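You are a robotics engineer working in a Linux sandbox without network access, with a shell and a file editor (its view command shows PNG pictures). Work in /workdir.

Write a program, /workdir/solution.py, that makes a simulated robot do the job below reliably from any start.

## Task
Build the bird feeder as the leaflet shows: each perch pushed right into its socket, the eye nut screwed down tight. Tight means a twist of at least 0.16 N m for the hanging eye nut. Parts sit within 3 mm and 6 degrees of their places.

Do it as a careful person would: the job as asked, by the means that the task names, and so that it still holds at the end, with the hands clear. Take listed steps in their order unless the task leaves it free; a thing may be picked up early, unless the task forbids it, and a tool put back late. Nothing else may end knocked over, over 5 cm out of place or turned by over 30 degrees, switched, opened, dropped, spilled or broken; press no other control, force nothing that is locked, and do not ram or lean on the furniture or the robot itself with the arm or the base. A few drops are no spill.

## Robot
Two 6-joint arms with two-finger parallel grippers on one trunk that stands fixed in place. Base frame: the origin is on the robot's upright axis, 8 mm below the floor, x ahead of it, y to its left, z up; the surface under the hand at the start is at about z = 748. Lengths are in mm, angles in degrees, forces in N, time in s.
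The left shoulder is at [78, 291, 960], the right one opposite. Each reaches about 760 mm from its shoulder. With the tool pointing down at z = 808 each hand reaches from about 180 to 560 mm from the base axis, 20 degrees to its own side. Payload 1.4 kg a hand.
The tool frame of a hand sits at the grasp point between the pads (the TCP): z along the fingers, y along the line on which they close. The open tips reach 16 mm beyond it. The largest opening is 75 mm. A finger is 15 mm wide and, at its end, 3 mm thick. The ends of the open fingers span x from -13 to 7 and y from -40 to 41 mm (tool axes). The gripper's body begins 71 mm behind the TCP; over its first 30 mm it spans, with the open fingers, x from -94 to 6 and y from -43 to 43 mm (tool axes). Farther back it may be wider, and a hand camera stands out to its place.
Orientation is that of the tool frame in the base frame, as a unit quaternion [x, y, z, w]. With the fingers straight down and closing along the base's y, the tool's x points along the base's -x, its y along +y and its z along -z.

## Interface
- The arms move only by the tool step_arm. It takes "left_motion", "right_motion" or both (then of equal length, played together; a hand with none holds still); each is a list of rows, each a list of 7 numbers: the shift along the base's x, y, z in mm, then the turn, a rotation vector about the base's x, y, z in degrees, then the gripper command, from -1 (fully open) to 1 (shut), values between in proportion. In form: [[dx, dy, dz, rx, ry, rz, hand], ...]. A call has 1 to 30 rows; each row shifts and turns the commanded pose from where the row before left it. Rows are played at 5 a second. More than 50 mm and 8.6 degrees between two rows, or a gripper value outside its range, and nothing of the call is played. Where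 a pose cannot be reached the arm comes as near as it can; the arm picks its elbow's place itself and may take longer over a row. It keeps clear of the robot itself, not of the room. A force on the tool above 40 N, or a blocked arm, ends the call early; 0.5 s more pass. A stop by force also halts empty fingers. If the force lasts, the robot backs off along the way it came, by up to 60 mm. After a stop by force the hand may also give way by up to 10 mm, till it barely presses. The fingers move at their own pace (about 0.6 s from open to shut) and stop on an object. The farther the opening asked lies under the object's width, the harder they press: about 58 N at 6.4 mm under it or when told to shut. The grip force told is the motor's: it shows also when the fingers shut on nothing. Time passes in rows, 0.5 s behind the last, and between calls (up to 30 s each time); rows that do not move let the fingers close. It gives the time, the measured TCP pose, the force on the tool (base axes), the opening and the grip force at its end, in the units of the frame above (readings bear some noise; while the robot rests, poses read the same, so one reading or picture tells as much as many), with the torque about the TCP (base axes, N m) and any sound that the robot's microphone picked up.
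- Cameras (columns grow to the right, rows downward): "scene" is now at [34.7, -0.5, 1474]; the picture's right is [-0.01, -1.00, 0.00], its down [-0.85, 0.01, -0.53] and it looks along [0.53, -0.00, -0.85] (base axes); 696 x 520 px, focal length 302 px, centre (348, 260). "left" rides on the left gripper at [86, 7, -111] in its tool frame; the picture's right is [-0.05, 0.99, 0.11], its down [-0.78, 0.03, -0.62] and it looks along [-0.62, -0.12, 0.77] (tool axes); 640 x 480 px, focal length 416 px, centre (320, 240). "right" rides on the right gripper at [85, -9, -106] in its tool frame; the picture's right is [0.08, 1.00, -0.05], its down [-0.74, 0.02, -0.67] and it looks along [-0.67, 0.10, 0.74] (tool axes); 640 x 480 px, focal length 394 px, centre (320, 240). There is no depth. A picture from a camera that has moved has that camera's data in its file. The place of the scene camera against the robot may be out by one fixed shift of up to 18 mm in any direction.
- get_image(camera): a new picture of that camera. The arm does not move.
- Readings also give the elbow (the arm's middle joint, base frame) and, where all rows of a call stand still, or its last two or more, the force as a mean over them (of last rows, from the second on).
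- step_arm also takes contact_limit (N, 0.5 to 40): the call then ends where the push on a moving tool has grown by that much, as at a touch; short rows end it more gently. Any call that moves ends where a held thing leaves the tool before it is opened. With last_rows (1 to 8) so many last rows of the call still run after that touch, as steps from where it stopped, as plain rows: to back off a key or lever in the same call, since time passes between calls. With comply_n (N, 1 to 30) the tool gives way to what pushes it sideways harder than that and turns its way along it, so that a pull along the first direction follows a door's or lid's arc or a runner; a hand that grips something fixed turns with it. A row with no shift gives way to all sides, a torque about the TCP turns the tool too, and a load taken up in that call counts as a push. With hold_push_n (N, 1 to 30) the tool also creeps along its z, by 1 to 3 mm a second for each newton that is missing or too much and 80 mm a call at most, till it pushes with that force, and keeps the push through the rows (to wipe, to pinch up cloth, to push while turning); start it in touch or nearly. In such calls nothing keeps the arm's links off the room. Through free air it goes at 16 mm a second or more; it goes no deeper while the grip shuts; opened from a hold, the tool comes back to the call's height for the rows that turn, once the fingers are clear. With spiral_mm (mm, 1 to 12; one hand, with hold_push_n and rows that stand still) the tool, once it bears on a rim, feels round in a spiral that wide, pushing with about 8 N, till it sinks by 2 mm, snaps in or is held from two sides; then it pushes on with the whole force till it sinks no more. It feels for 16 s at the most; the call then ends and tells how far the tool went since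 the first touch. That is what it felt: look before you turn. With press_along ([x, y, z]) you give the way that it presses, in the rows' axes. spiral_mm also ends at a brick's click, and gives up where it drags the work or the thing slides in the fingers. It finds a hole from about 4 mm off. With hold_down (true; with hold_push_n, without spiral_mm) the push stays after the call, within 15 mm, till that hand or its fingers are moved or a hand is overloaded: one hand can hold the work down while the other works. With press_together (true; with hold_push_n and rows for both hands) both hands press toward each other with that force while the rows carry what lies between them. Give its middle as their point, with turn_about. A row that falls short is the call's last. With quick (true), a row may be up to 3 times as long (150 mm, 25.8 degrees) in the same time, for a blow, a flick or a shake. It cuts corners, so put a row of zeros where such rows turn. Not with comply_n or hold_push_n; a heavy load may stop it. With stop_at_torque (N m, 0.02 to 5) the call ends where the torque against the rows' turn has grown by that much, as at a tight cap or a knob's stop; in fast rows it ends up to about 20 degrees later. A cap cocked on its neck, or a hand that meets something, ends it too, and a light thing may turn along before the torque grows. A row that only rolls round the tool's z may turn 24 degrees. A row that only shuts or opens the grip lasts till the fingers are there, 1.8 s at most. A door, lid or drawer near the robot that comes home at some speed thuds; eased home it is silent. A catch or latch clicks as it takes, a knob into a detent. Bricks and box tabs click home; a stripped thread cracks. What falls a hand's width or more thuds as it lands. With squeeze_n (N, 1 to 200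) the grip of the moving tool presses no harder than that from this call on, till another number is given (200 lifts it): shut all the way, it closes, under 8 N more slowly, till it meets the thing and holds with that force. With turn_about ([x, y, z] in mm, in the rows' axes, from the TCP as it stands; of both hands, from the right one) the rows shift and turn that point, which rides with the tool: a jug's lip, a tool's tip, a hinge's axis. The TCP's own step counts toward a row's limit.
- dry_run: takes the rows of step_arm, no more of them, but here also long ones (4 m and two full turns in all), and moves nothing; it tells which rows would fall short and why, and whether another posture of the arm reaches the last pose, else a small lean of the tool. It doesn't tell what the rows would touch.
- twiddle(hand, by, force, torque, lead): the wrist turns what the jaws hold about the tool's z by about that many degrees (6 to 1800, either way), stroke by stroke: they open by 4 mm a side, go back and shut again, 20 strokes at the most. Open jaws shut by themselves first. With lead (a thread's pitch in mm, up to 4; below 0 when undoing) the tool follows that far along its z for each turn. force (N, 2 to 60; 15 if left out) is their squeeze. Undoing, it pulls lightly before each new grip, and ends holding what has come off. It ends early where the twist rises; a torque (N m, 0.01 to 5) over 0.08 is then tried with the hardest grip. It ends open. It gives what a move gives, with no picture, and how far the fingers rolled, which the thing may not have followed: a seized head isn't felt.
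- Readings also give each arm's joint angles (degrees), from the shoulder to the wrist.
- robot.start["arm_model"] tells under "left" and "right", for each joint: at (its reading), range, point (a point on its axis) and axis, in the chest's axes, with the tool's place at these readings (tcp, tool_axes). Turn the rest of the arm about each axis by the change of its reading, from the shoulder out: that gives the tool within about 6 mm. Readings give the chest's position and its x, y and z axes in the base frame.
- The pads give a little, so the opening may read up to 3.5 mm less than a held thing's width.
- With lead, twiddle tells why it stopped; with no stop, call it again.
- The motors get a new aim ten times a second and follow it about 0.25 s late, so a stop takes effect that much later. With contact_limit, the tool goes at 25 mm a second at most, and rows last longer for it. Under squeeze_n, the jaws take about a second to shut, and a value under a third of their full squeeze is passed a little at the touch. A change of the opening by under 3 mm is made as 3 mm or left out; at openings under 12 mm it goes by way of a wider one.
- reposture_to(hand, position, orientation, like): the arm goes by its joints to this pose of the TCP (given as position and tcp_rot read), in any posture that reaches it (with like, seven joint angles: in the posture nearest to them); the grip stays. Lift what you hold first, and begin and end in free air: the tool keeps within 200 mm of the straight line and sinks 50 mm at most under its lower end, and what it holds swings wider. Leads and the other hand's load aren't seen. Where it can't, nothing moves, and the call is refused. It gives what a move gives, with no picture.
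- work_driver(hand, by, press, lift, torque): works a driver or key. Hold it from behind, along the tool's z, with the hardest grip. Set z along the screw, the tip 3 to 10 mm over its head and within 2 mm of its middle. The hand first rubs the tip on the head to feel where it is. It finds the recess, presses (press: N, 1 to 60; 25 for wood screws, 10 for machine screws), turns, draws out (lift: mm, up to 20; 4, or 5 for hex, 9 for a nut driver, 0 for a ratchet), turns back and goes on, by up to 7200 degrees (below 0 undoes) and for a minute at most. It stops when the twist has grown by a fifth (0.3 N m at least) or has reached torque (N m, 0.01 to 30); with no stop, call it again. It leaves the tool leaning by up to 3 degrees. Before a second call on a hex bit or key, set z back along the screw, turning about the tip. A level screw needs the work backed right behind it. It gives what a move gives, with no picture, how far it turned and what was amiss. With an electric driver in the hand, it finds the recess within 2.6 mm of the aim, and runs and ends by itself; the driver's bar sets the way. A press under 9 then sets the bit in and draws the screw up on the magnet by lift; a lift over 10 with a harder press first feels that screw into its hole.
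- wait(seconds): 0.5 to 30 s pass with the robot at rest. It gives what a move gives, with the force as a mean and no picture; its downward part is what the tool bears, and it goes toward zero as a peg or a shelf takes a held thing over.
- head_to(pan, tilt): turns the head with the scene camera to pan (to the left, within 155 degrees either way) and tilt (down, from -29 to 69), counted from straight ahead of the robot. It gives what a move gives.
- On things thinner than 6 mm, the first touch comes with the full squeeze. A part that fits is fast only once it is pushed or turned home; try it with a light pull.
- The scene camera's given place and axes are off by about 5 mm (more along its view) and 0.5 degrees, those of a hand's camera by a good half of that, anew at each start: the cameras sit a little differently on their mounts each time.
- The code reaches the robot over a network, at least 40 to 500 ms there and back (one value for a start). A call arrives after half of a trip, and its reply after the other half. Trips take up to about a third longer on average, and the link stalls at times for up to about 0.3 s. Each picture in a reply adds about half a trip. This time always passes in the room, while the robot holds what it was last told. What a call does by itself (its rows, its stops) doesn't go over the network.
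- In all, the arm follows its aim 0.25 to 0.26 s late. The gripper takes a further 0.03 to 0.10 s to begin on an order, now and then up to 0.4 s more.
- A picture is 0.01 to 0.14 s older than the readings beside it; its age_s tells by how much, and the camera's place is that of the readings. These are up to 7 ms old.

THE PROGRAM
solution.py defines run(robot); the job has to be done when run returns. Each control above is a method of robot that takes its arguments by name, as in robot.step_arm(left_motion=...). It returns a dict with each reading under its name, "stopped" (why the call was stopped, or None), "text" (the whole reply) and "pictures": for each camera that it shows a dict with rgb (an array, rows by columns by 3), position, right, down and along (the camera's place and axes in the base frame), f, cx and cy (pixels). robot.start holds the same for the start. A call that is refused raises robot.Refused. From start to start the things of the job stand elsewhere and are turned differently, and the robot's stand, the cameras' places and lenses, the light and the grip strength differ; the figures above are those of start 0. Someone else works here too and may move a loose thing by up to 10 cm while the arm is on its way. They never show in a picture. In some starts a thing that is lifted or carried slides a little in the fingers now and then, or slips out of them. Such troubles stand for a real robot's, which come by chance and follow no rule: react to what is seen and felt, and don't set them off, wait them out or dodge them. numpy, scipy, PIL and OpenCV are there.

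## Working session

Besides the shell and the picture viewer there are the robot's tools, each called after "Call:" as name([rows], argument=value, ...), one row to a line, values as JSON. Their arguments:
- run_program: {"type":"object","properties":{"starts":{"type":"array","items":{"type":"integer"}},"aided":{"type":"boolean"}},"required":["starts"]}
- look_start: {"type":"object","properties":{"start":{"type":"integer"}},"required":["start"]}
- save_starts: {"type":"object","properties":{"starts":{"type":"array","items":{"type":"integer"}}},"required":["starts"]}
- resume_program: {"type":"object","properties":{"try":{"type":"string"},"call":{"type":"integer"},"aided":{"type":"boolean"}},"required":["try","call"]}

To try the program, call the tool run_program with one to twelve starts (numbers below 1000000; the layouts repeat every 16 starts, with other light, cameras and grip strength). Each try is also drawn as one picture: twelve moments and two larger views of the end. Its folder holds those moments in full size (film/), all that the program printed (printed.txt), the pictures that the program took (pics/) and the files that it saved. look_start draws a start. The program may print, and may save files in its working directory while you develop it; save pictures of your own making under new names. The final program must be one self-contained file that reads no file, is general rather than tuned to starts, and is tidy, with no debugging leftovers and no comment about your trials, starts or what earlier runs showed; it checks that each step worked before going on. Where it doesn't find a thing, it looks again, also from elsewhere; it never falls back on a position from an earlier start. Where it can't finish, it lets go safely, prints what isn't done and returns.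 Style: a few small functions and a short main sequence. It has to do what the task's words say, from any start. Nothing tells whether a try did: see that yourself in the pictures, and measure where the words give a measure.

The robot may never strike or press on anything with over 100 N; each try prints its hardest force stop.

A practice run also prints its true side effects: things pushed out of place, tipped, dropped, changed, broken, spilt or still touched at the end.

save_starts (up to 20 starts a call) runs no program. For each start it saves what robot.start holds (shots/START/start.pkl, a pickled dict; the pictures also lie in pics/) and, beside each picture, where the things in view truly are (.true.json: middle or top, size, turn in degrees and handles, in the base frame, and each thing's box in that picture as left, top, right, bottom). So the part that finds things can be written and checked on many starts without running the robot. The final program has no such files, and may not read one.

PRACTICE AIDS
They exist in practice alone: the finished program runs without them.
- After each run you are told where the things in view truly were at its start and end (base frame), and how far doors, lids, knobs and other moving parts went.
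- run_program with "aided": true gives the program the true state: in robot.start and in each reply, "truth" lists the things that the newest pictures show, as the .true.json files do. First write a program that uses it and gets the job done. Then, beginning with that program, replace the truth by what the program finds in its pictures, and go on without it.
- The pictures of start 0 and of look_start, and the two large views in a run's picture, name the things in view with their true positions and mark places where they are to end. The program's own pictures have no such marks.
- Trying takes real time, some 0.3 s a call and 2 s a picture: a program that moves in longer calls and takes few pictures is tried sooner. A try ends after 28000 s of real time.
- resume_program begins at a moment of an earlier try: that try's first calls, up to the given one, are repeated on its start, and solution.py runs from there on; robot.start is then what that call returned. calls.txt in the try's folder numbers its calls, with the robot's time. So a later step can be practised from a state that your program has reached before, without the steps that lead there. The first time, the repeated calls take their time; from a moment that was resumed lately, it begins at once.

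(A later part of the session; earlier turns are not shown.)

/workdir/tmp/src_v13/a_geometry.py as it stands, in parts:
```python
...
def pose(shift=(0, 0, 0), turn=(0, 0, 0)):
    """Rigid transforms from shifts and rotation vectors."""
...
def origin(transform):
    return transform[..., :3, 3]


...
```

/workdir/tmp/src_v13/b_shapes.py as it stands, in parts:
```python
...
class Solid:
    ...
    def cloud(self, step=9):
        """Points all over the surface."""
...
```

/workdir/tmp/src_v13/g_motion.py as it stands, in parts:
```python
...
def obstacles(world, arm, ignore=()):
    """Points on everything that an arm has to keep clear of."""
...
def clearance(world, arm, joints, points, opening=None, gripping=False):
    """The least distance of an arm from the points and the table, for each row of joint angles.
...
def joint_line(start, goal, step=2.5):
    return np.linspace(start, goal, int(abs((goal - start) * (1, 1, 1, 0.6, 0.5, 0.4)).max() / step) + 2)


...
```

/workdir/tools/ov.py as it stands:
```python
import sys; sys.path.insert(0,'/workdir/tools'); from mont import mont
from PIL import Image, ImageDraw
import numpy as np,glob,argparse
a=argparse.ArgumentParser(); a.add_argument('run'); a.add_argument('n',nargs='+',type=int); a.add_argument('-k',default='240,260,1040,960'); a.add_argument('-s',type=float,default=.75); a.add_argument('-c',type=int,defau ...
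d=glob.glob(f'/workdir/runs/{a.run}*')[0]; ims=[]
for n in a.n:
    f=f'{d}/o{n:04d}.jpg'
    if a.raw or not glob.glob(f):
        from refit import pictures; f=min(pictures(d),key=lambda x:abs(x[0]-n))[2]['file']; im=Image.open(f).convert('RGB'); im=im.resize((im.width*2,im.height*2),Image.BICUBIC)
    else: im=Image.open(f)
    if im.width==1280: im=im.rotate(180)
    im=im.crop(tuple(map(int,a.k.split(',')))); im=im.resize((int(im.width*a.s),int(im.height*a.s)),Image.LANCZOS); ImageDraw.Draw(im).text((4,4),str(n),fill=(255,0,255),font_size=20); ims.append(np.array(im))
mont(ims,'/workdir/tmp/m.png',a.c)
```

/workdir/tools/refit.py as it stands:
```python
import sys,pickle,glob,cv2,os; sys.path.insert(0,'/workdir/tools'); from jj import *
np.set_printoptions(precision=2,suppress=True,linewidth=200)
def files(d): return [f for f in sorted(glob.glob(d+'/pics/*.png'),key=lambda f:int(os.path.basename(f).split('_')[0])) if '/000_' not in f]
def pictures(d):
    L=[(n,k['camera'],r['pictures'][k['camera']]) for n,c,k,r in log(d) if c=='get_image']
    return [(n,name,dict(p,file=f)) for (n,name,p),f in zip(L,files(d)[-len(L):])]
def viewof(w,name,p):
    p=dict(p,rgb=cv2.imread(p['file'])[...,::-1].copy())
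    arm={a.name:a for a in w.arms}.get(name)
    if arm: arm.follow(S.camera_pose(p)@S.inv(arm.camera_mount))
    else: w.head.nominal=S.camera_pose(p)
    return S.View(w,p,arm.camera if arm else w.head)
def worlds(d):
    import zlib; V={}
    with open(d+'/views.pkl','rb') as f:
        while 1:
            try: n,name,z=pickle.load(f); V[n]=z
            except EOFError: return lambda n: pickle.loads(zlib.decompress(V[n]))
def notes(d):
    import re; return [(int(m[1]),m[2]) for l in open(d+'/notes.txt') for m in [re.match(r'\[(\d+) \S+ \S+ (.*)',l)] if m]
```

```bash
cd /workdir && cat tmp/loader.py; cat exp.py; cat tools/build.py; cat tools/mall.sh
```

```text
import os; os.environ.setdefault("OMP_NUM_THREADS","1"); os.environ.setdefault("OPENBLAS_NUM_THREADS","1")
import sys; sys.dont_write_bytecode=True; sys.path.insert(0,'/workdir/tools')
def run(robot):
    import dev; S=dev.load(); ns=S.__dict__; ns['dev']=dev
    exec(compile(open('/workdir/exp.py').read(),'/workdir/exp.py','exec'),ns)
    try: ns['experiment'](dev.rig(S,robot))
    except BaseException:
        import traceback; S.note(traceback.format_exc()); print(traceback.format_exc().splitlines()[-1])
def experiment(robot):
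    run(robot)
    for name in ('left','right','scene'): robot.get_image(camera=name)
    note('DONE')
"""builds the single file: python tools/build.py [out]"""
import sys,ast,re,builtins; sys.path.insert(0,'/workdir/tools'); import dev,glob
parts=[open(f).read().strip('\n') for f in sorted(glob.glob('/workdir/src/[a-z]_*.py'))]
src='\n\n\n'.join(parts)+'\n'; lines=src.split('\n'); drop=set()
for n in ast.walk(ast.parse(src)):
    if isinstance(n,ast.Expr) and isinstance(n.value,ast.Call) and isinstance(n.value.func,ast.Name) and re.fullmatch('note|trace.*',n.value.func.id):
        drop|=set(range(n.lineno-1,n.end_lineno))
out='\n'.join(l for i,l in enumerate(lines) if i not in drop); tree=ast.parse(out)
assert not re.search(r'\b(note|trace\w*)\(',out)
open(sys.argv[1] if len(sys.argv)>1 else '/workdir/tmp/final.py','w').write(out)
loads={n.id for n in ast.walk(tree) if isinstance(n,ast.Name) and isinstance(n.ctx,ast.Load)}|{n.attr for n in ast.walk(tree) if isinstance(n,ast.Attribute) and isinstance(n.ctx,ast.Load)}
for n in ast.walk(tree):
    if isinstance(n,(ast.FunctionDef,ast.ClassDef)) and n.name not in loads and n.name not in('run','__init__'): print('unused def',n.name)
    if isinstance(n,ast.Attribute) and isinstance(n.ctx,ast.Store) and n.attr not in loads: print('unused attr',n.attr)
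    if isinstance(n,ast.FunctionDef):
        L={m.id for m in ast.walk(n) if isinstance(m,ast.Name) and isinstance(m.ctx,ast.Load)}
        for v in ({m.id for m in ast.walk(n) if isinstance(m,ast.Name) and isinstance(m.ctx,ast.Store)}|{a.arg for a in n.args.args})-L-{'_','self'}: print('unused',n.name,v)
for n in tree.body:
    if isinstance(n,ast.Assign):
        for m in ast.walk(n.targets[0]):
            if isinstance(m,ast.Name) and m.id not in loads: print('unused const',m.id)
import symtable
top=symtable.symtable(out,'f','exec'); G={s.get_name() for s in top.get_symbols() if s.is_assigned() or s.is_imported() or s.is_namespace()}|set(dir(builtins))
def walk(t):
    for s in t.get_symbols():
        if s.is_global() and s.is_referenced() and s.get_name() not in G: print('undefined',t.get_name(),s.get_name())
    for c in t.get_children(): walk(c)
walk(top)
print(len(out.splitlines()),'lines; longest',max(map(len,out.splitlines())),'; over 120:',sum(len(l)>120 for l in out.splitlines()))
#!/bin/bash
# runs the mock on the given starts and prints one line each
export OMP_NUM_THREADS=1 OPENBLAS_NUM_THREADS=1
cd /workdir; echo "$@" | tr ' ' '\n' | xargs -P2 -I{} sh -c 'python tools/mock.py {} > tmp/mock_{}.txt 2>&1'
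for k in "$@"; do f=tmp/mock/$k/notes.txt
echo "$k: $(grep LINE $f | tail -1 | cut -d' ' -f5- | tr -s ' ') R:$(grep RELAY $f | cut -d' ' -f5 | tr '\n' ' ')$(grep -c DRAG $f) $(grep -E 'STEP|DONE' $f | tail -1) $(tail -1 tmp/mock_$k.txt | cut -c1-80)"; rm tmp/mock_$k.txt; done
```

```bash
cd /workdir && export OMP_NUM_THREADS=1 PYTHONPATH=$PYTHONPATH:/workdir; python tools/tr.py 048_start155 425 492 | grep -i ring | cut -c1-200 | head -40; cat tools/tr.py
```

```text
433 ('perch', 568, 108, 844, 109, 75) ('perch', 615, -25, 843, -70, 70) ('ring', 593, 35, 858, -71, 0)
440 ('perch', 572, 95, 845, 109, 75) ('ring', 593, 35, 857, -71, 0)
454 ('perch', 571, 94, 843, 112, 67) ('perch', 616, -24, 843, -69, 68) ('ring', 593, 35, 857, -70, 0) ('tube', 593, 35, 811, -95, 0)
455 ('perch', 616, -24, 843, -68, 68) ('ring', 593, 35, 857, -69, 0)
458 ('perch', 559, 90, 843, 122, 67) ('perch', 624, -19, 843, -60, 67) ('ring', 592, 36, 857, -59, 0) ('tube', 593, 36, 811, -94, 0)
463 ('perch', 559, 90, 843, 121, 67) ('perch', 623, -20, 843, -60, 68) ('ring', 591, 36, 858, -60, 0) ('tube', 592, 35, 811, -94, 0)
464 ('perch', 562, 92, 844, 118, 67) ('perch', 620, -21, 843, -63, 68) ('ring', 591, 36, 858, -63, 0) ('tube', 592, 35, 811, -95, 0)
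466 ('perch', 562, 92, 843, 118, 67) ('ring', 591, 36, 857, -63, 0)
480 ('perch', 562, 92, 843, 118, 68) ('perch', 620, -22, 843, -64, 68) ('ring', 591, 35, 858, -63, 0)
481 ('perch', 572, 95, 843, 107, 68) ('perch', 609, -27, 843, -74, 68) ('ring', 591, 34, 858, -73, 0)
482 ('perch', 573, 95, 843, 108, 68) ('perch', 574, 96, 750, 108, 3) ('perch', 610, -27, 843, -74, 68) ('ring', 592, 34, 858, -73, 0)
483 ('perch', 573, 95, 843, 108, 67) ('ring', 592, 34, 857, -73, 0)
"""tr.py run_start [from to]: truth changes per call"""
import sys; sys.path.insert(0,'/workdir/tools'); from jj import *
def truth(r):
    th=r.get('truth'); return (th['things'] if isinstance(th,dict) else th) or []
if __name__=='__main__':
    lo,hi=map(int,sys.argv[2:4]); seen=set()
    for n,c,k,r in log('/workdir/runs/'+sys.argv[1]):
        now={(t['name'].split()[-1],*map(int,t['centre']),int(t['yaw']),int(t['tilt'])) for t in truth(r)}
        if lo<=n<=hi and now-seen: print(n,*sorted(now-seen))
        seen|=now
```

```bash
cd /workdir && cat src/h_handling.py
```

```text
# ---------------------------------------------------------------- taking and placing parts

# How a part is held: the fingertips' height, how much higher they may be at full stretch, how deep they reach past
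# its axis, its width, the jaws' opening around it, its weight, and how far the fingers lean while it is built in.
Hold = namedtuple("Hold", "height headroom depth width opening weight pitches", defaults=[(46, 52, 55, 58, 61, 64)])
HOLDS = {
    "base": Hold(35, 0, 11, 6, 30, 0, (58, 61, 64)),
    "cone": Hold(20.5, 8, 11, 15, 35, 0.3),
    "ring": Hold(32, 8, 15, 58, 75, 1.6),
    "tube": Hold(28, 11, 15, 58, 75, 0.45),
    "lid": Hold(13.5, 3.5, 10, 18, 38, 0.5),
    "roof": Hold(23, 5, 11, 23, 43, 0.8),
    "nut": Hold(3.5, 0, 8, 20, 62, 0.6, (60, 68, 76)),
    "perch": Hold(0, 0, 6.5, 8, 19, 0.05, (16, 24, 32, 40)),
}
# The turns of a part that make no difference to its place.
TURNS = {kind: spin(Z, np.arange(0, 360, 10)) for kind in SHAPES} | {
    "ring": spin(Z, (0, 180)), "perch": (spin(X, np.arange(0, 360, 15))[:, None] @ spin(Z, (0, 180))).reshape(-1, 4, 4)}
# The height, tilt and roll with which parts can rest on the table.
STANCES = {"nut": [(13.9, 106, 0)], "perch": [(4, 0, 0)], "cone": [(0, 0, 0), (20.1, 112, 0)],
           "tube": [(0, 0, 0), (28.9, 90, 0)], "ring": [(0, 0, 0), (28.8, 90, -22), (28.8, 90, 22)]}
IN_HAND = np.array([1.3, 1.3, 1.3, 2.5, 2.5, 2.5])


def backed(tools, length):
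    return tools @ slide(Z, -length)


def raised(tools, height):
    return slide(Z, height) @ tools


def poised(kind, tools):
    """The tool poses from which the last stretch to these grips begins."""
    if kind != "perch":
        return backed(tools, 22)
    return pose(14 * unit(Z - tools[..., 2:3, 1] * tools[..., :3, 1])) @ tools


def carrying(arm, place):
    """The tool pose at which the arm's load is at this place."""
    return place @ inv(arm.load.local())


def crossing(heading, pitch, height, depth):
    """Tool poses whose fingers cross a part's z axis at this height and end so deep behind it."""
    return slide(Z, height) @ aimed(heading, pitch) @ slide(Z, depth - 16)


def upright_grips(heading, pitch, height, depth):
    """Like crossing, for the height of the fingers' lowest corner."""
    return crossing(heading, pitch, height + depth * abs(np.cos(pitch * RAD)) + 5.5 * abs(np.sin(pitch * RAD)), depth)


def building_grips(world, kind):
    """Tool poses in a part's frame: a row for each of its turns, a column for each style of grip."""
    height, depth = HOLDS[kind].height * world.scale, HOLDS[kind].depth
    offset, pitch = grid({"ring": np.arange(-90, 90, 10), "perch": (-15, -10, -4, 4)}.get(kind, [0]), HOLDS[kind].pitches)
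    if kind == "perch":
        return TURNS[kind][:, None] @ slide(X, offset) @ crossing(0, pitch, height, depth)
    return TURNS[kind][:, None] @ (crossing if kind == "nut" else upright_grips)(offset, pitch, height, depth)


def carrying_grips(world, part, stretch):
    """Tool poses in the frame of a part that is only to be shifted; with stretch they reach farther but are less sure."""
    if part.kind == "nut":
        heading, pitch = grid((-15, 0, 15, 75, 105, 165, 180, 195, 255, 285) if stretch else (90, 270), (0, 20, 35, 45, 50))
        middle = slide(Y, (-22 + 14 * abs(np.sin(heading * RAD))) * world.scale)
        return inv(stances(world, "nut")[0]) @ middle @ upright_grips(heading, pitch, 1, 8)
    if part.kind == "perch":
        return crossing(*grid((-22, 0, 22, 158, 180, 202) if stretch > 1 else (0, 180), range(0, 61 if stretch else 41, 10)), 0, 7)
    hold = HOLDS[part.kind]
    pitches = (-112, -90, -55, -40, 40, 52, 62, 90, 112) if tipped(part) else (0, 20, 40, 52, *range(56, 68, 1 if stretch else 4))
    height, depth = hold.height + stretch * hold.headroom, hold.depth + stretch * (6 - hold.depth)
    return upright_grips(*grid(np.arange(0, 360, 10), pitches), height * world.scale, depth)


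def stances(world, kind):
    """The poses in which a part can rest on the table at its origin: the usual one, then those after a fall."""
    heights, tilts, rolls = np.transpose(STANCES.get(kind, [(0, 0, 0)]))
    return slide(Z, heights * world.scale) @ spin(X, tilts) @ spin(Z, rolls)


def tipped(part):
    return part.pose()[2, 2] < 0.7


def scenery(world, *ignore):
    """Points on everything but the arms and the ignored parts."""
    return np.vstack([part.cloud() for part in world.parts if part not in ignore] + [world.fixtures])


def suited(world, part, place, grips):
    """The grips for a part at this place: on a perch that lies on the table they are shallower."""
    low = part.kind == "perch" and origin(place)[2] < world.level + 9
    return backed(grips, low * 5.6 / np.maximum(-(place @ grips)[:, 2, 2], 0.6))


def taking_ease(world, arm, part, place, grips):
    tools, points = place @ suited(world, part, place, grips), scenery(world, part)
    if part.kind == "ring" and place[2, 2] < 0.7:
        points = np.vstack([points] + [apply(place, socket.cloud(4) * world.scale) for socket in SHAPES["ring"][1:]])
    stages = [tools, poised(part.kind, tools), backed(tools, 70), raised(tools, 45)]
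    return ease(world, arm, stages, points, HOLDS[part.kind].opening)


def placing_poses(stages, grips):
    """The tool poses that take a part through its stages and then leave it."""
    return [stage @ grips for stage in stages] + [backed(stages[-1] @ grips, 70)]


def wanted_grips(world, arm, kind, stages, points):
    """The grips with which an arm can take a part through these stages, and how easily."""
    grips = building_grips(world, kind)
    worth = ease(world, arm, placing_poses(stages, grips.reshape(-1, 4, 4)), points, HOLDS[kind].opening)
    worth = worth.reshape(len(grips), -1).max(0)
    return grips[:, worth > 0].reshape(-1, 4, 4), np.tile(worth[worth > 0], len(grips))


def best_turn(world, arm, stages, grip, points):
    """The turn of the load with which it goes through its stages most easily."""
    turns = TURNS[arm.load.kind]
    return turns[ease(world, arm, placing_poses(stages, turns @ grip), points, HOLDS[arm.load.kind].opening).argmax()]


def best_grip(world, part, place, wanted):
    """Score, arm and grip for taking a part from a place. wanted gives each arm's grips and their worth."""
    best = 0, None, None
    for arm, (grips, worth) in wanted.items():
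        if len(grips):
            taking = taking_ease(world, arm, part, place, grips)
            score = np.minimum(taking, worth) + 0.1 * (taking + worth) * (np.minimum(taking, worth) > 0)
            score *= world.whims(len(score))
            if score.max() > best[0]:
                best = score.max(), arm, suited(world, part, place, grips)[score.argmax()]
    return best


def free_places(world, part, count):
    """Some poses in which the part could lie on the table, well away from everything else."""
    spots = box(np.arange(240, 700, 10), np.arange(-500, 501, 10), [0])
    radius = np.ptp(CLOUDS[part.kind], axis=0).max() / 2
    gaps = cKDTree(scenery(world, part)[:, :2]).query(spots[:, :2])[0] - radius
    spots = spots[(gaps > 22) & (((spots + Z) @ world.area.T).max(1) < -radius / 2)]
    if not len(spots):
        return []
    places = world.table.pose() @ pose(world.rng.choice(spots, count), np.outer(world.rng.uniform(0, 360, count), Z))
    return places @ world.rng.choice(stances(world, part.kind)[:None if tipped(part) else 1], count)


def confirm(world, arm, part, parts):
    """Fits the parts to a new picture, and makes sure of the one that is about to be taken."""
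    view, before = world.view(arm), world.belief.state()
    if (fit_all(view, parts)[part] or 0) < 0.72 and part in world.loose():
        world.belief.restore(before)
        share = seek([view], [part], lambda doubt: part.scatter(doubt, doubt), (1, 9))
        if share < 0.55 + 0.14 * (part.kind == "perch") / (1 + world.retries):
            world.lose(part)
            detect(view, part, 1.8)
            glide(world, arm, raised(arm.pose(), 30))
            raise Trouble(f"the {part.kind} is not where it was")


def poise(world, arm, part, grip):
    """Goes to where the last stretch to a grip begins, and anew if the part is then not seen midway before the jaws."""
    for attempt in range(3):
        if attempt:
            glide(world, arm, backed(arm.pose(), 20))
        settle(world, arm, poised(part.kind, part.pose() @ grip), 3)
        confirm(world, arm, part, [part])
        note("poised", (inv(arm.pose()) @ part.pose() @ grip)[1, 3])
        if abs((inv(arm.pose()) @ part.pose() @ grip)[1, 3]) < 5:
            break


def clasp(world, arm, part, grip, squeeze):
    """Shuts the jaws on a part; grip is the tool's pose in the part's frame."""
    arm.grip, loose = HOLDS[part.kind].opening, part in world.loose()
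    travel(world, arm, arm.solve(backed(part.pose() @ grip, 70))[0])
    if loose and part.kind == "perch":
        part.lay(part.pose(), 2)
    elif loose:
        part.scatter(2, 4)
    confirm(world, arm, part, world.parts)
    poise(world, arm, part, grip)
    reached = settle(world, arm, part.pose() @ grip) < 4.5
    if reached:
        on_table = apply(arm.pose(), FINGER[0].corners)[:, 2].min() < world.level + 3
        if on_table:
            bear(world, {arm: -2 * Z}, 2)
        set_jaws(world, arm, 0, squeeze_n=squeeze)
        if on_table:
            bear(world, {arm: 0}, 2)
    note("grip", part.kind, arm.opening, difference(part.pose() @ grip, arm.pose()))
    if not reached or arm.opening < HOLDS[part.kind].width * world.scale - 4:
        let_go(world, arm, part.kind)
        if loose or reached and part not in world.stack:
            world.lose(part)
        raise Trouble(f"the jaws missed the {part.kind}")


def let_go(world, arm, kind):
    arm.lag.carry(0)
    bear(world, {arm: 0}, 3)
    set_jaws(world, arm, HOLDS[kind].opening)
    glide(world, arm, backed(arm.pose(), 70))


def grasp(world, arm, part, grip):
    """Takes hold of a part in order to move it."""
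    tool = part.pose() @ grip
    make_way(world, world.other(arm), body_cloud(arm, [tool, backed(tool, 70), raised(tool, 45)]))
    clasp(world, arm, part, grip, 40 if part.kind == "perch" else 25)
    part.put(arm, part.pose(), IN_HAND)
    arm.load = part
    arm.lag.carry(HOLDS[part.kind].weight)
    centre_load(arm)


def lift(world, arm):
    """Draws the load out of a socket, up off the rod, or just clear of the table."""
    offset = origin(arm.load.pose()) - world.stack[0].point(0, 0, ROD_TOP + 25)
    if arm.load.kind == "perch" and norm(offset[:2]) < 95 and origin(arm.load.pose())[2] > world.level + 12:
        glide(world, arm, slide(unit(offset * (1, 1, 0)), 100 - norm(offset[:2])) @ arm.pose(), 4)
    if offset[2] < 0:
        glide(world, arm, raised(arm.pose(), -offset[2] if norm(offset[:2]) < 25 else 45))


def centre_load(arm):
    """Tells the belief that jaws which shut across their load keep its axis in the plane midway between them."""
    local, axis = arm.load.local(), X if arm.load.kind == "perch" else Z
    points = np.outer(origin(inv(local)) @ axis + np.array([-30, 30]), axis)
    jacobian = np.zeros((2, len(arm.belief.mean)))
    jacobian[:, arm.load.index] = np.c_[[local[1, :3]] * 2, np.cross(points, local[1, :3]) * RAD]
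    if abs(local[1, :3] @ axis) < 0.7:
        arm.belief.observe(jacobian, -apply(local, points)[:, 1], (1, 1))


def release(world, arm, place, parent=None, spread=None):
    """Lets go of the load, which is then at about this place, on another part or on the table."""
    part, arm.load = arm.load, None
    if parent:
        part.put(parent, place, spread)
    else:
        part.lay(place, 3)
    let_go(world, arm, part.kind)


def set_down(world, arm, place, gap=0):
    """Puts the load down on the table, letting go of it at a place that is this gap above it."""
    make_way(world, world.other(arm), body_cloud(arm, [carrying(arm, place), backed(carrying(arm, place), 70)]))
    travel(world, arm, arm.solve(carrying(arm, raised(place, 45)))[0])
    look(world, arm)
    glide(world, arm, carrying(arm, raised(place, -2)), 5)
    release(world, arm, raised(place, -gap))
    look(world, arm)


def relay(world, part, rating):
    """Carries a part to a place on the table that rating likes, and no farther than need be."""
    for stretch in (0, 1, 1.3):
        grips = carrying_grips(world, part, stretch)
        scores = {arm: taking_ease(world, arm, part, part.pose(), grips) for arm in world.arms}
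        easiest = np.max(list(scores.values()))
        if easiest > 0:
            break
    takers = {arm: (grips[score > 0], 12 * score[score > 0] / easiest) for arm, score in scores.items()}
    plans = []
    for place in free_places(world, part, 400):
        score, arm, grip = best_grip(world, part, place, takers)
        if score > 0:
            score = min(score, rating(place), 8) * (1 + 2 * (place[2, 2] > 0.7))
            plans.append((score / (1 + norm(origin(place - part.pose())) / 200), arm, grip, place))
        if sum(plan[0] > 4 for plan in plans) > 12:
            break
    score, arm, grip, place = max(plans, key=lambda plan: plan[0], default=[0] * 4)
    if score <= 0:
        raise Trouble(f"there is no way to shift the {part.kind}")
    note("RELAY", part.kind, score, arm.name, origin(place), azimuth(place[:3, 0]), len(plans))
    grasp(world, arm, part, grip)
    lift(world, arm)
    set_down(world, arm, place)


def fetch(world, part, wanted):
    """Gets a part into a hand by one of the wanted grips, by way of another place if need be."""
    for _ in range(3):
        score, arm, grip = best_grip(world, part, part.pose(), wanted)
        if score > 0:
            note("FETCH", part.kind, score, arm.name, azimuth((part.pose() @ grip)[:3, 2]), np.arccos(-grip[2, 2]) / RAD)
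            grasp(world, arm, part, grip)
            lift(world, arm)
            return arm, grip
        relay(world, part, lambda place: best_grip(world, part, place, wanted)[0])
    raise Trouble(f"the {part.kind} cannot be taken the right way")


def follow_slip(views, perch):
    """Tries all the ways in which a perch can have slid and swung between the jaws against both pictures at once."""
    local = perch.local()
    pinch = pose(10 * Z, -azimuth(local[[0, 2], 0]) * Y)
    slips = box(np.linspace(-20, 20, 35), [0], np.linspace(-10, 10, 29), [0], np.linspace(-20, 20, 31), [0])
    steps = slips @ adjoint(inv(local) @ pinch).T / np.repeat((1, RAD), 3)
    scores = sum(view.support(perch, view.edges(perch), steps) for view in views) - 0.035 * np.log1p(slips ** 2 @ (0.1, 0, 0.4, 0, 0.2, 0))
    if scores.max() > scores[len(scores) // 2] + 0.1:
        perch.belief.mean[perch.index] += steps[scores.argmax()]
        perch.loosen(IN_HAND * min(norm(slips[scores.argmax()]) / 4, 1.5))
    note("slip", slips[scores.argmax(), ::2], scores.max(), scores[len(scores) // 2])


def watch(world, arm, doubt=0):
    """Looks with both hands at the feeder, and at the load, which may have slid."""

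    def unsettle(slip):
        arm.load.loosen(slip * IN_HAND)
        centre_load(arm)

    views = [world.view(eye) for eye in (arm, world.other(arm))]
    if not seek_stack(world, views, (doubt, 4 + doubt, 12)):
        raise Trouble("the feeder is not where it was")
    if arm.load.kind == "perch":
        follow_slip(views, arm.load)
        seek(views[::-1], [arm.load], unsettle, [0.3])
    else:
        seek(views, [arm.load], unsettle, (0.3, 2, 5))
    note("watch", world.belief.mean[arm.load.index])


def line_up(world, arm, place, lead, way):
    """Brings the load to 5 mm short of place(), until its lead point is seen to lie on the line along way."""
    for attempt in range(6):
        if settle(world, arm, carrying(arm, slide(way, -5) @ place()), 1.3) > 7:
            raise Trouble(f"the {arm.name} hand is held back")
        watch(world, arm)
        miss = apply(place(), lead) - apply(arm.load.pose(), lead)
        note("line up", miss)
        if norm(np.cross(miss, way)) < 1.2 + 0.3 * attempt:
            break


def enter(world, arm, place, lead, way, proof=0):
    """Feels the load, lead point first, into an opening that it meets at place(), and as a proof so much deeper."""

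    def advance():
        return apply(arm.load.pose(), lead) - apply(place(), lead)

    for attempt in range(5):
        line_up(world, arm, place, lead, way)
        settle(world, arm, carrying(arm, slide(way, 2.5) @ place()), tries=1)
        note("thrust", advance() @ way)
        for radius in (2, 4):
            bear(world, {arm: 2 * way}, 3)
            note("pressed", advance() @ way)
            if advance() @ way < 4:
                stir(world, arm, way, radius)
            bear(world, {arm: 0}, 2)
            note("entered", advance() @ way, advance())
            if advance() @ way > 3.3:
                watch(world, arm)
                if norm(np.cross(advance(), way)) > 7:
                    break
                if proof:
                    glide(world, arm, carrying(arm, slide(way, 7 + proof) @ place()), 4)
                    note("proof", advance() @ way)
                if advance() @ way > 2.5 + proof:
                    return
        glide(world, arm, slide(way, -6 - advance() @ way) @ arm.pose(), 4)
        watch(world, arm, 1.5 + attempt / 2)
    raise Trouble(f"the {arm.load.kind} does not go in")
```

```bash
cd /workdir && cat src/g_motion.py
```

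```text
# ---------------------------------------------------------------- moving

def obstacles(world, arm, ignore=()):
    """Points on everything that an arm has to keep clear of."""
    other = world.other(arm)
    clouds = [part.cloud() for part in world.parts if part is not arm.load and part not in ignore]
    if other not in ignore:
        clouds += [apply(frame, hull.cloud) for hull, frame in other.pieces(other.joints, other.opening)]
    return np.vstack(clouds + [world.fixtures])


def clearance(world, arm, joints, points, opening=None, gripping=False):
    """The least distance of an arm from the points and the table, for each row of joint angles.

    For a grip the load is left out, and the fingertips need hardly any room over the table."""
    pieces = arm.pieces(joints, arm.opening if opening is None else opening)
    if arm.load and not gripping:
        pieces.append((LOADS[arm.load.kind], pieces[4][1] @ arm.load.local()))
    heights = np.array([apply(frames, hull.corners)[..., 2].min(1) - world.level for hull, frames in pieces])
    heights[:2] *= 20 if gripping else 1
    outward = (spin(Z, -joints[:, 0]) @ link_frames(np.eye(4), joints)[4])[:, 0, 3]
    return np.min([*(hull.distance(frames, points) for hull, frames in pieces), *heights, outward - 70], 0)


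def joint_line(start, goal, step=2.5):
    return np.linspace(start, goal, int(abs((goal - start) * (1, 1, 1, 0.6, 0.5, 0.4)).max() / step) + 2)


def find_path(world, arm, goal, margin=25):
    """Joint waypoints to the goal that keep a margin, as far as both ends allow it."""
    points, ends = obstacles(world, arm), np.array([arm.joints, goal])
    tight = np.minimum(clearance(world, arm, ends, points) - 3, margin)

    def free(start, end):
        line = joint_line(start, end)
        needed = np.minimum((tight + 0.8 * abs(line[:, None] - ends).max(2)).min(1), margin)
        return (clearance(world, arm, line, points) >= needed).all()

    if free(*ends):
        return [arm.joints, goal]
    trees = [[[end]] for end in ends]
    for attempt in range(400):
        near, far = trees[attempt % 2], trees[1 - attempt % 2]
        route = near[world.rng.integers(len(near))] if attempt > 20 else near[0]
        lean = np.array([0, -12, 0, 0, 0, 0]) + world.rng.uniform(-0.05, 0.25, (8, 1)) * (far[0][0] - route[-1])
        steps = world.rng.uniform(0.3, 1.2) * (lean + world.rng.normal(size=(8, 6)) * (10, 12, 15, 15, 12, 12))
        vias = np.clip(route[-1] + steps, *JOINT_LIMITS)
        via = vias[clearance(world, arm, vias, points).argmax()]
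        if free(route[-1], via):
            near.append(route + [via])
            for rest in sorted(far, key=lambda rest: norm(rest[-1] - via))[:2]:
                if free(via, rest[-1]):
                    path = near[-1] + rest[::-1]
                    for i in range(len(path) - 2, 0, -1):
                        if free(path[i - 1], path[i + 1]):
                            del path[i]
                    return path[::-1] if attempt % 2 else path
    return None


def rows_to(arm, commands):
    """step_arm rows through joint commands, and the aim they end at. They are rounded as the robot rounds them."""
    rows, aim = [], arm.aim
    for goal in link_frames(arm.mount, commands)[-1]:
        step = difference(goal, aim)
        rows.append(np.r_[step[:3].round(1), step[3:].round(2), 1 - 2 * arm.grip / WIDE_OPEN].tolist())
        aim = nudged(aim, np.array(rows[-1][:6]))
    return rows, aim


def compose(commands, forces):
    """Rows and final aim for each arm that goes through joint commands while its force goes over to a given one."""
    lines, counts = {}, 1
    for arm, joints in commands.items():
        joints = np.vstack([arm.command, joints])
        pushes = np.linspace(arm.force, forces.get(arm, arm.force), len(joints))
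        lines[arm] = np.clip(joints + yielding(joints, pushes), *JOINT_LIMITS)
        aims = link_frames(arm.mount, lines[arm])[-1]
        lengths = norm(difference(aims[1:], aims[:-1]).reshape(-1, 2, 3), axis=2)
        counts = np.maximum(counts, (lengths / (46, 8.1)).max(1).astype(int) + 1)
    return {arm: rows_to(arm, subdivided(line, counts)) for arm, line in lines.items()}


def play(world, commands, forces={}, **options):
    """Plays rows of joint commands, for one arm or for both."""
    motions = {}
    for arm, (rows, aim) in compose(commands, forces).items():
        motions[arm.name + "_motion"] = rows
        arm.aim, arm.command, arm.force = aim, commands[arm][-1], forces.get(arm, arm.force) * np.ones(3)
    for first in range(0, len(rows), 30):
        reply = world.call("step_arm", **{key: rows[first:first + 30] for key, rows in motions.items()}, **options)
        if reply["stopped"] or "out of reach" in reply["text"]:
            note("STOPPED", reply["stopped"], [line for line in reply["text"].splitlines() if "out of reach" in line])
            for arm in commands:
                take_back(arm, motions[arm.name + "_motion"][first:], reply["text"])
            for arm in world.arms:
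                take_aim(world, arm, reply["stopped"])
            reason = reply["stopped"] or "out of reach"
            kind = Slip if "left the tool" in reason else Crowded if "other arm" in reason + reply["text"] else Trouble
            raise kind(f"a move ended early ({reason})")
    return reply


def take_back(arm, rows, text):
    """Takes off an arm's aim what was left of its rows, if the reply tells that one of them fell short."""
    last = re.search(r"out of reach.*?row (\d+)", text)
    short = re.search(arm.name + r" hand out of reach.*?short by ([\d.]+) mm", text)
    if last:
        rest = np.array(rows)[int(last[1]) - 1:, :6]
        rest[0] *= min(float(short[1]) / (norm(rest[0, :3]) + 0.1), 1) if short else 0
        for row in rest[::-1]:
            arm.aim = nudged(arm.aim, -row)
        arm.command, arm.force = joint_angles(arm.mount, arm.aim)[0], np.zeros(3)


def take_aim(world, arm, stopped=False):
    """Makes the arm's aim known again by setting it to where the arm is, as a stop does roughly by itself."""
    joints, here = arm.joints, link_frames(arm.mount, arm.joints)[-1]
    position, turn = origin(here).round(1), Rotation.from_matrix(here[:3, :3]).as_quat().round(3)
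    arm.aimless = True
    with suppress(world.robot.Refused):
        world.call("reposture_to", hand=arm.name, position=position.tolist(), orientation=turn.tolist(), like=arm.posture)
        arm.aimless = False
    note("REFUSED" if arm.aimless else "aimed", arm.name)
    if stopped or not arm.aimless:
        arm.aim, arm.command, arm.force = quaternion_pose(position, turn), joints, np.zeros(3)


def bear(world, forces, rows=5, shaken=None):
    """Lets arms push, from where they are, with these forces, or with as much of them as the robot allows."""
    while True:
        commands = {arm: np.linspace(arm.command, arm.joints + arm.lag.predict(arm.joints, 0), rows + 1)[1:] for arm in forces}
        if shaken:
            commands[shaken] += tremor(rows)
        if max(norm(force) for force in forces.values()) < 2.5:
            return play(world, commands, forces)
        trial = world.robot.dry_run(**{arm.name + "_motion": plan[0] for arm, plan in compose(commands, forces).items()})
        if "short by" not in trial["text"]:
            with suppress(Crowded):
                return play(world, commands, forces)
        note("DRY", trial["text"][:60])
        forces = {arm: 0.8 * force for arm, force in forces.items()}


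def set_jaws(world, arm, opening, **options):
    arm.grip = opening
    play(world, {arm: np.tile(arm.command, (2, 1))}, **options)


def paced(arm, line, pace, turn):
    """Thins a dense line of joint angles out to rows of at most that shift and turn, which start and end gently."""
    tools = link_frames(arm.mount, line)[-1]
    steps = difference(tools[1:], tools[:-1])
    progress = np.r_[0, np.cumsum(np.maximum(norm(steps[:, :3], axis=1) / pace, norm(steps[:, 3:], axis=1) / turn))]
    count = int(progress[-1] + 2)
    speeds = np.minimum(np.minimum(np.arange(count), np.arange(count)[::-1]) + 1, 2)
    where = np.cumsum(speeds) / speeds.sum() * progress[-1]
    return np.transpose([np.interp(where, progress, angles) for angles in line.T])


def led(arm, legs):
    """Commands that lead the joints along legs of rows, ahead of them by their lag, and the last leg's sides."""
    starts = [arm.joints] + [leg[-1] for leg in legs]
    sides = [np.clip((leg[-1] - start) / 0.15, -1, 1) for leg, start in zip(legs, starts)]
    return np.vstack([leg + arm.lag.predict(leg, side) for leg, side in zip(legs, sides)]), sides[-1]


def move_freely(world, arm, commands, sides, noise):
    """Plays commands that should touch nothing, and learns from where the joints come to rest."""
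    play(world, {arm: commands})
    if arm.aimless:
        return take_aim(world, arm)
    miss = difference(*link_frames(arm.mount, np.array([arm.command - arm.lag.predict(arm.joints, sides), arm.joints]))[-1])
    if norm(miss[:3]) > 18 or norm(miss[3:]) > 4:
        note("LAG", miss)
        take_aim(world, arm)
        raise Trouble(f"the {arm.name} arm is held back")
    arm.lag.learn(arm.joints, sides, arm.command - arm.joints, noise)


def travel(world, arm, goal, polite=True):
    """Goes through free air to these joint angles. If polite, an idle arm that is in the way is parked first."""
    if abs(goal - goal.clip(*JOINT_LIMITS)).max() > 2:
        raise Trouble(f"a place is out of the {arm.name} arm's reach")
    path = find_path(world, arm, goal)
    if not path and polite and world.other(arm).grip:
        hover(world, world.other(arm), polite=False)
        path = find_path(world, arm, goal)
    path = path or find_path(world, arm, goal, 12)
    if not path:
        raise Trouble(f"there is no free way for the {arm.name} arm")
    move_freely(world, arm, *led(arm, [paced(arm, joint_line(*leg), 40, 7.5) for leg in zip(path, path[1:])]), 1)


def straight(arm, tool, pace):
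    """Legs of rows that take the tool straight to a true pose, at a pace in mm a row."""
    way = difference(tool, arm.pose())
    shares = np.linspace(0, 1, int(norm(way * (1, 1, 1, 3, 3, 3)) / 30) + 2)[1:, None]
    line = arm.solve(nudged(np.array([arm.pose()] * len(shares)), shares * way))[0]
    rows = paced(arm, np.vstack([arm.joints, line]), pace, 6)
    return np.array_split(rows, min(len(shares), len(rows)))


def glide(world, arm, tool, pace=12):
    """Goes straight to a tool pose, to within a few millimetres. An idle arm that proves to be in the way is parked."""
    if world.other(arm).grip:
        with suppress(Crowded):
            return play(world, {arm: led(arm, straight(arm, tool, pace))[0]})
        hover(world, world.other(arm), polite=False)
    return play(world, {arm: led(arm, straight(arm, tool, pace))[0]})


def tremor(count):
    """Offsets for so many rows that shake the joints loose from their friction, fading toward the end."""
    sizes = np.minimum(1.05 + 0.16 * np.arange(count), 2.5) * (-1) ** np.arange(count)
    return np.outer(np.r_[0, sizes[1:]][::-1], (0.25, 0.6, -0.45, 0.4, 0.4, 0.3))


def settle(world, arm, tool, tolerance=2, tries=5):
    """Goes straight and exactly to a tool pose, and tells by how much it is still off."""
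    if arm.solve(tool)[1] < -2:
        raise Trouble(f"a place is out of the {arm.name} arm's reach")
    for attempt in range(tries):
        line = straight(arm, tool, 8)
        goal = line[-1][-1]
        if norm(origin(tool) - origin(arm.pose())) > 10:
            approach, rest = led(arm, line)[0], np.tile(goal, (11, 1))
        else:
            approach, rest = np.zeros((0, 6)), np.vstack([np.linspace(arm.joints, goal, 5)] + [goal] * 9)
        move_freely(world, arm, np.vstack([approach, rest + arm.lag.predict(goal, 0) + tremor(len(rest))]), 0, 0.28)
        error = norm(origin(tool) - origin(arm.pose()))
        note("settle", difference(tool, arm.pose()))
        if error < tolerance * (1 + attempt / 3):
            break
    return error


def stir(world, arm, way, radius):
    """Shakes the tool round in a spiral across the way that it presses, so that its load finds a hole."""
    phase = np.linspace(0, 1, 30)
    offsets = spin(way, 900 * phase)[:, :3, :3] @ unit(np.cross(way, X + Z)) * radius * np.sin(np.pi * phase)[:, None]
    play(world, {arm: arm.command + arm.solve(pose(offsets) @ arm.pose())[0] - arm.joints + tremor(30)})


def hover(world, arm, outward=95, radius=220, pitch=20, polite=True):
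    """Takes a hand above everything on the table; by default off to its side, where it hides nothing."""
    heading = outward if arm.name == "left" else -outward
    tool = arm.mount @ spin(Z, heading) @ pose((radius, 0, 105)) @ aimed(0, pitch)
    travel(world, arm, joint_angles(arm.mount, tool)[0], polite)


SIGHT = 24


def viewpoints(world, arm, target, points):
    """Free joint angles from which the hand's camera sees the target, with their distances and elevations."""
    heading, distance, elevation = grid(np.arange(-130, 131, 10), (190, 240, 300, 390), (5, 20, 35, 55))
    sight = spin(Y, -SIGHT)[:3, 2]
    tools = pose(target) @ aimed(heading, 90 - SIGHT - elevation) @ slide(sight, -distance) @ pose(-origin(arm.camera_mount))
    joints, room = arm.solve(tools)
    keep = room > 9
    if keep.any():
        keep[keep] = clearance(world, arm, joints[keep], points, WIDE_OPEN) > 25
    return joints[keep], distance[keep], elevation[keep]


def body_cloud(arm, tools):
    """Points on the arm for each of the tool poses."""
    pieces = arm.pieces(arm.solve(np.array(tools))[0], WIDE_OPEN)
    return thinned(np.vstack([apply(frames, hull.cloud).reshape(-1, 3) for hull, frames in pieces]), 20)


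def ease(world, arm, stages, points, opening):
    """How roomy each candidate is through all its stages (tool poses): above zero it can be done."""
    joints, room = zip(*(arm.solve(tools) for tools in stages))
    score = np.minimum(np.min(room, 0) - 3 + 0.4 * world.retries, 12)
    for stage in joints:
        good = score > 0
        if good.any():
            score[good] = np.minimum(score[good], clearance(world, arm, stage[good], points, opening, gripping=True))
    return score + 0.02 * np.minimum(np.min(room, 0), 40) * (score > 0)


def in_sight(eyes, target, points):
    """Which of the eyes see the target past all the points."""
    ranges = np.arange(45, 185, 5)
    gaps = cKDTree(points).query(target + unit(eyes - target)[:, None] * ranges[:, None], distance_upper_bound=20)[0]
    return (gaps > 3 + 0.08 * ranges).all(1)


def stand_by(world, arm, target, bearing, keep_out=np.zeros((0, 3))):
    """Takes an arm to where its camera sees the target across the bearing, and clear of the keep_out points."""
    points = np.vstack([obstacles(world, arm), keep_out])
    joints, distance, elevation = viewpoints(world, arm, target, points)
    if len(joints):
        eyes = origin(arm.links(joints)[-1] @ arm.camera_mount)
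        across = norm(np.cross(unit(eyes - target), spin(Z, bearing)[:3, 0]), axis=1)
        clear = in_sight(eyes, target, np.vstack([obstacles(world, arm, [world.other(arm)]), keep_out]))
        scores = across ** 2 / distance * (1 - abs(elevation - 15) / 80) * (0.1 + clear) * world.whims(len(eyes))
        for i in np.argsort(-scores)[:3]:
            if find_path(world, arm, joints[i]):
                note("stand by", azimuth(target - eyes[i]), distance[i], elevation[i], scores[i] * 200)
                return travel(world, arm, joints[i])
    hover(world, arm)


def make_way(world, arm, keep_out):
    """Parks an arm if it is near the keep_out points."""
    if min(hull.distance(frames, keep_out) for hull, frames in arm.pieces(arm.joints[None], arm.opening)) < 40:
        hover(world, arm)
```

```bash
cd /workdir && export OMP_NUM_THREADS=1 PYTHONPATH=$PYTHONPATH:/workdir:/workdir/tools; cat > tmp/q.py <<'E'
from refit import *
d='runs/048_start155'
for n,c,k,r in log(d):
    if 452<=n<=461:
        print(n,c,{kk:(len(v) if isinstance(v,list) else v) for kk,v in k.items()}, r.get('t'), r.get('left_position'), r.get('left_joint angles'), r.get('right_position'), r.get('right_joint angles'))
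E
python tmp/q.py
```

```text
452 step_arm {'left_motion': 13} 965.3 [468.6, 91.3, 884.4] [36.4, 18.1, 0.0, 126.5, -20.0, 120.2, 14.4] [571.2, -14.2, 911.2] [22.2, 38.2, 0.0, 88.4, -2.8, 58.1, -26.7]
453 get_image {'camera': 'left'} None None None None None
454 step_arm {'left_motion': 21} 971.5 [580.7, 123.1, 858.6] [9.8, 54.9, 0.0, 57.5, 48.4, 46.2, -68.3] [571.2, -14.2, 911.2] [22.2, 38.2, 0.0, 88.4, -2.8, 58.1, -26.7]
455 step_arm {'right_motion': 7} 973.6 [580.5, 123.2, 858.5] [9.8, 54.9, 0.0, 57.5, 48.4, 46.2, -68.3] [563.1, -55.8, 826.4] [15.8, 46.7, 0.0, 92.7, -7.0, 45.0, -40.4]
456 get_image {'camera': 'left'} None None None None None
457 get_image {'camera': 'right'} None None None None None
458 step_arm {'left_motion': 8} 979.8 [566.6, 85.6, 906.6] [13.6, 34.3, 0.0, 94.6, -0.3, 50.1, -31.7] [563.6, -55.6, 826.9] [15.9, 46.7, 0.0, 92.6, -7.0, 45.0, -40.5]
459 get_image {'camera': 'left'} None None None None None
460 step_arm {'left_motion': 18} 985.8 [587.1, 49.2, 885.5] [17.2, 42.1, 0.0, 87.3, -3.0, 52.6, -29.0] [563.6, -55.6, 826.9] [15.9, 46.7, 0.0, 92.6, -7.0, 45.0, -40.5]
461 get_image {'camera': 'left'} None None None None None
```

```bash
cd /workdir && export OMP_NUM_THREADS=1 PYTHONPATH=$PYTHONPATH:/workdir:/workdir/tools; cat > tmp/q.py <<'E'
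from refit import *
d='runs/048_start155'
W=worlds(d); w=W(457); w2=W(459); w0=W(453)
a=w.arms[0]; 
print(a.joints, w2.arms[0].joints, a.opening, a.grip, w2.arms[0].opening)
per=[p for p in w.parts if p.kind=='perch']
for p in per: print(S.origin(p.pose()))
for A,B,ww in ((w0.arms[0].joints,a.joints,w0),(a.joints,w2.arms[0].joints,w)):
    line=S.joint_line(A,B)
    print(S.clearance(ww,ww.arms[0],line,S.obstacles(ww,ww.arms[0])))
    for p in ww.parts:
        if p.kind=='perch': print(S.clearance(ww,ww.arms[0],line,p.cloud()))
for n,c,k,r in log(d):
    if n in(454,458): print(np.array(k['left_motion']))
E
python tmp/q.py; python tools/ov.py 048_start155 456 457 459 -s 0.5 -c 3
```

```text
[-9.78 54.82 57.75 48.18 43.85 68.28] [-13.58  34.32  94.76  -0.56  39.95  31.68] 18.6 19 75.0
[612.46 -25.42 754.05]
[575.11  95.79 754.13]
[571.52  94.83 847.56]
[614.95 -24.13 848.  ]
[37.12 30.61 25.44 22.67 16.83 13.07 11.32 12.78 10.06 10.43 11.51  8.95  8.54 10.6  11.73  8.11  4.69  1.26 -1.95 -1.69 -2.62 -1.21  2.03  4.86  2.9   0.15 -0.85  0.13  1.33]
[60. 60. 60. 60. 60. 60. 60. 60. 60. 60. 60. 60. 60. 60. 60. 60. 60. 60. 60. 60. 60. 60. 60. 60. 60. 60. 60. 60. 60.]
[60. 60. 60. 60. 60. 60. 60. 60. 60. 60. 60. 60. 60. 60. 60. 60. 60. 60. 60. 60. 60. 60. 60. 60. 60. 60. 60. 60. 60.]
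[60.   60.   60.   60.   53.61 48.76 42.6  37.5  34.18 29.06 25.59 22.43 18.9  15.29 11.74  8.11  4.69  1.26 -1.95 -1.69 -2.62 -1.21  2.03  4.86  2.9   0.15 -0.85  0.13  1.33]
[60. 60. 60. 60. 60. 60. 60. 60. 60. 60. 60. 60. 60. 60. 60. 60. 60. 60. 60. 60. 60. 60. 60. 60. 60. 60. 60. 60. 60.]
[ 2.55  1.63  2.62  5.29  4.76  8.85  9.86 11.84 15.55 15.57 18.02 18.39 19.79 20.97 22.29 23.75]
[60. 60. 60. 60. 60. 60. 60. 60. 60. 60. 60. 60. 60. 60. 60. 60.]
[60. 60. 60. 60. 60. 60. 60. 60. 60. 60. 60. 60. 60. 60. 60. 60.]
[ 2.55  1.63  2.62  5.29  4.76  8.85  9.86 11.84 15.55 15.57 20.12 22.18 24.64 29.44 30.2  34.82]
[60. 60. 60. 60. 60. 60. 60. 60. 60. 60. 60. 60. 60. 60. 60. 60.]
[[ 11.9    2.    -2.6    2.03   2.17  -3.41   0.49]
 [ 23.1    3.3   17.9    1.74   1.98  -6.41   0.49]
 [ 21.2    7.    21.4    1.37   1.17  -6.69   0.49]
 [ 18.7   10.5   24.7    1.     0.32  -6.85   0.49]
 [ 15.3   13.3   27.5    0.61  -0.58  -6.88   0.49]
 [ 11.2   15.5   29.8    0.25  -1.47  -6.78   0.49]
 [  6.9   17.    31.5   -0.1   -2.33  -6.53   0.49]
 [  2.4   17.5   32.6   -0.41  -3.1   -6.15   0.49]
 [ -2.    17.3   32.7   -0.65  -3.74  -5.66   0.49]
 [ -6.    16.6   32.7   -0.87  -4.29  -5.14   0.49]
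 [ -4.4    7.9   16.2   -0.5   -2.32  -2.38   0.49]
 [  6.3   -7.1  -17.1    1.05   1.42  -0.55   0.49]
 [  9.9  -10.5  -33.4    1.36   2.77  -1.48   0.49]
 [  7.3  -10.9  -33.8    1.43   2.73  -1.57   0.49]
 [  4.7  -11.1  -34.2    1.49   2.69  -1.67   0.49]
 [  2.2  -11.2  -34.5    1.55   2.65  -1.78   0.49]
 [ -0.3  -11.1  -34.5    1.58   2.62  -1.87   0.49]
 [ -2.8  -10.8  -34.4    1.62   2.58  -1.98   0.49]
 [ -5.3  -10.4  -34.4    1.65   2.55  -2.07   0.49]
 [ -7.6   -9.8  -34.     1.67   2.52  -2.17   0.49]
 [ -4.7   -4.7  -16.8    0.83   1.25  -1.12   0.49]]
[[  7.7    5.1   33.6    1.05  -4.31   1.79  -1.  ]
 [  6.4    7.9   35.7    2.85  -5.42   3.35  -1.  ]
 [  2.1    4.2   18.     1.2   -2.69   1.81  -1.  ]
 [ -1.1   -8.6   -3.4   -3.02   0.35   1.56  -1.  ]
 [ -3.3  -13.6   -7.    -5.1    0.75   3.49  -1.  ]
 [ -7.   -13.2   -5.7   -5.38   1.06   2.97  -1.  ]
 [-10.7  -12.7   -4.3   -5.59   1.35   2.42  -1.  ]
 [ -6.8   -6.1   -1.5   -2.85   0.79   0.99  -1.  ]]
```

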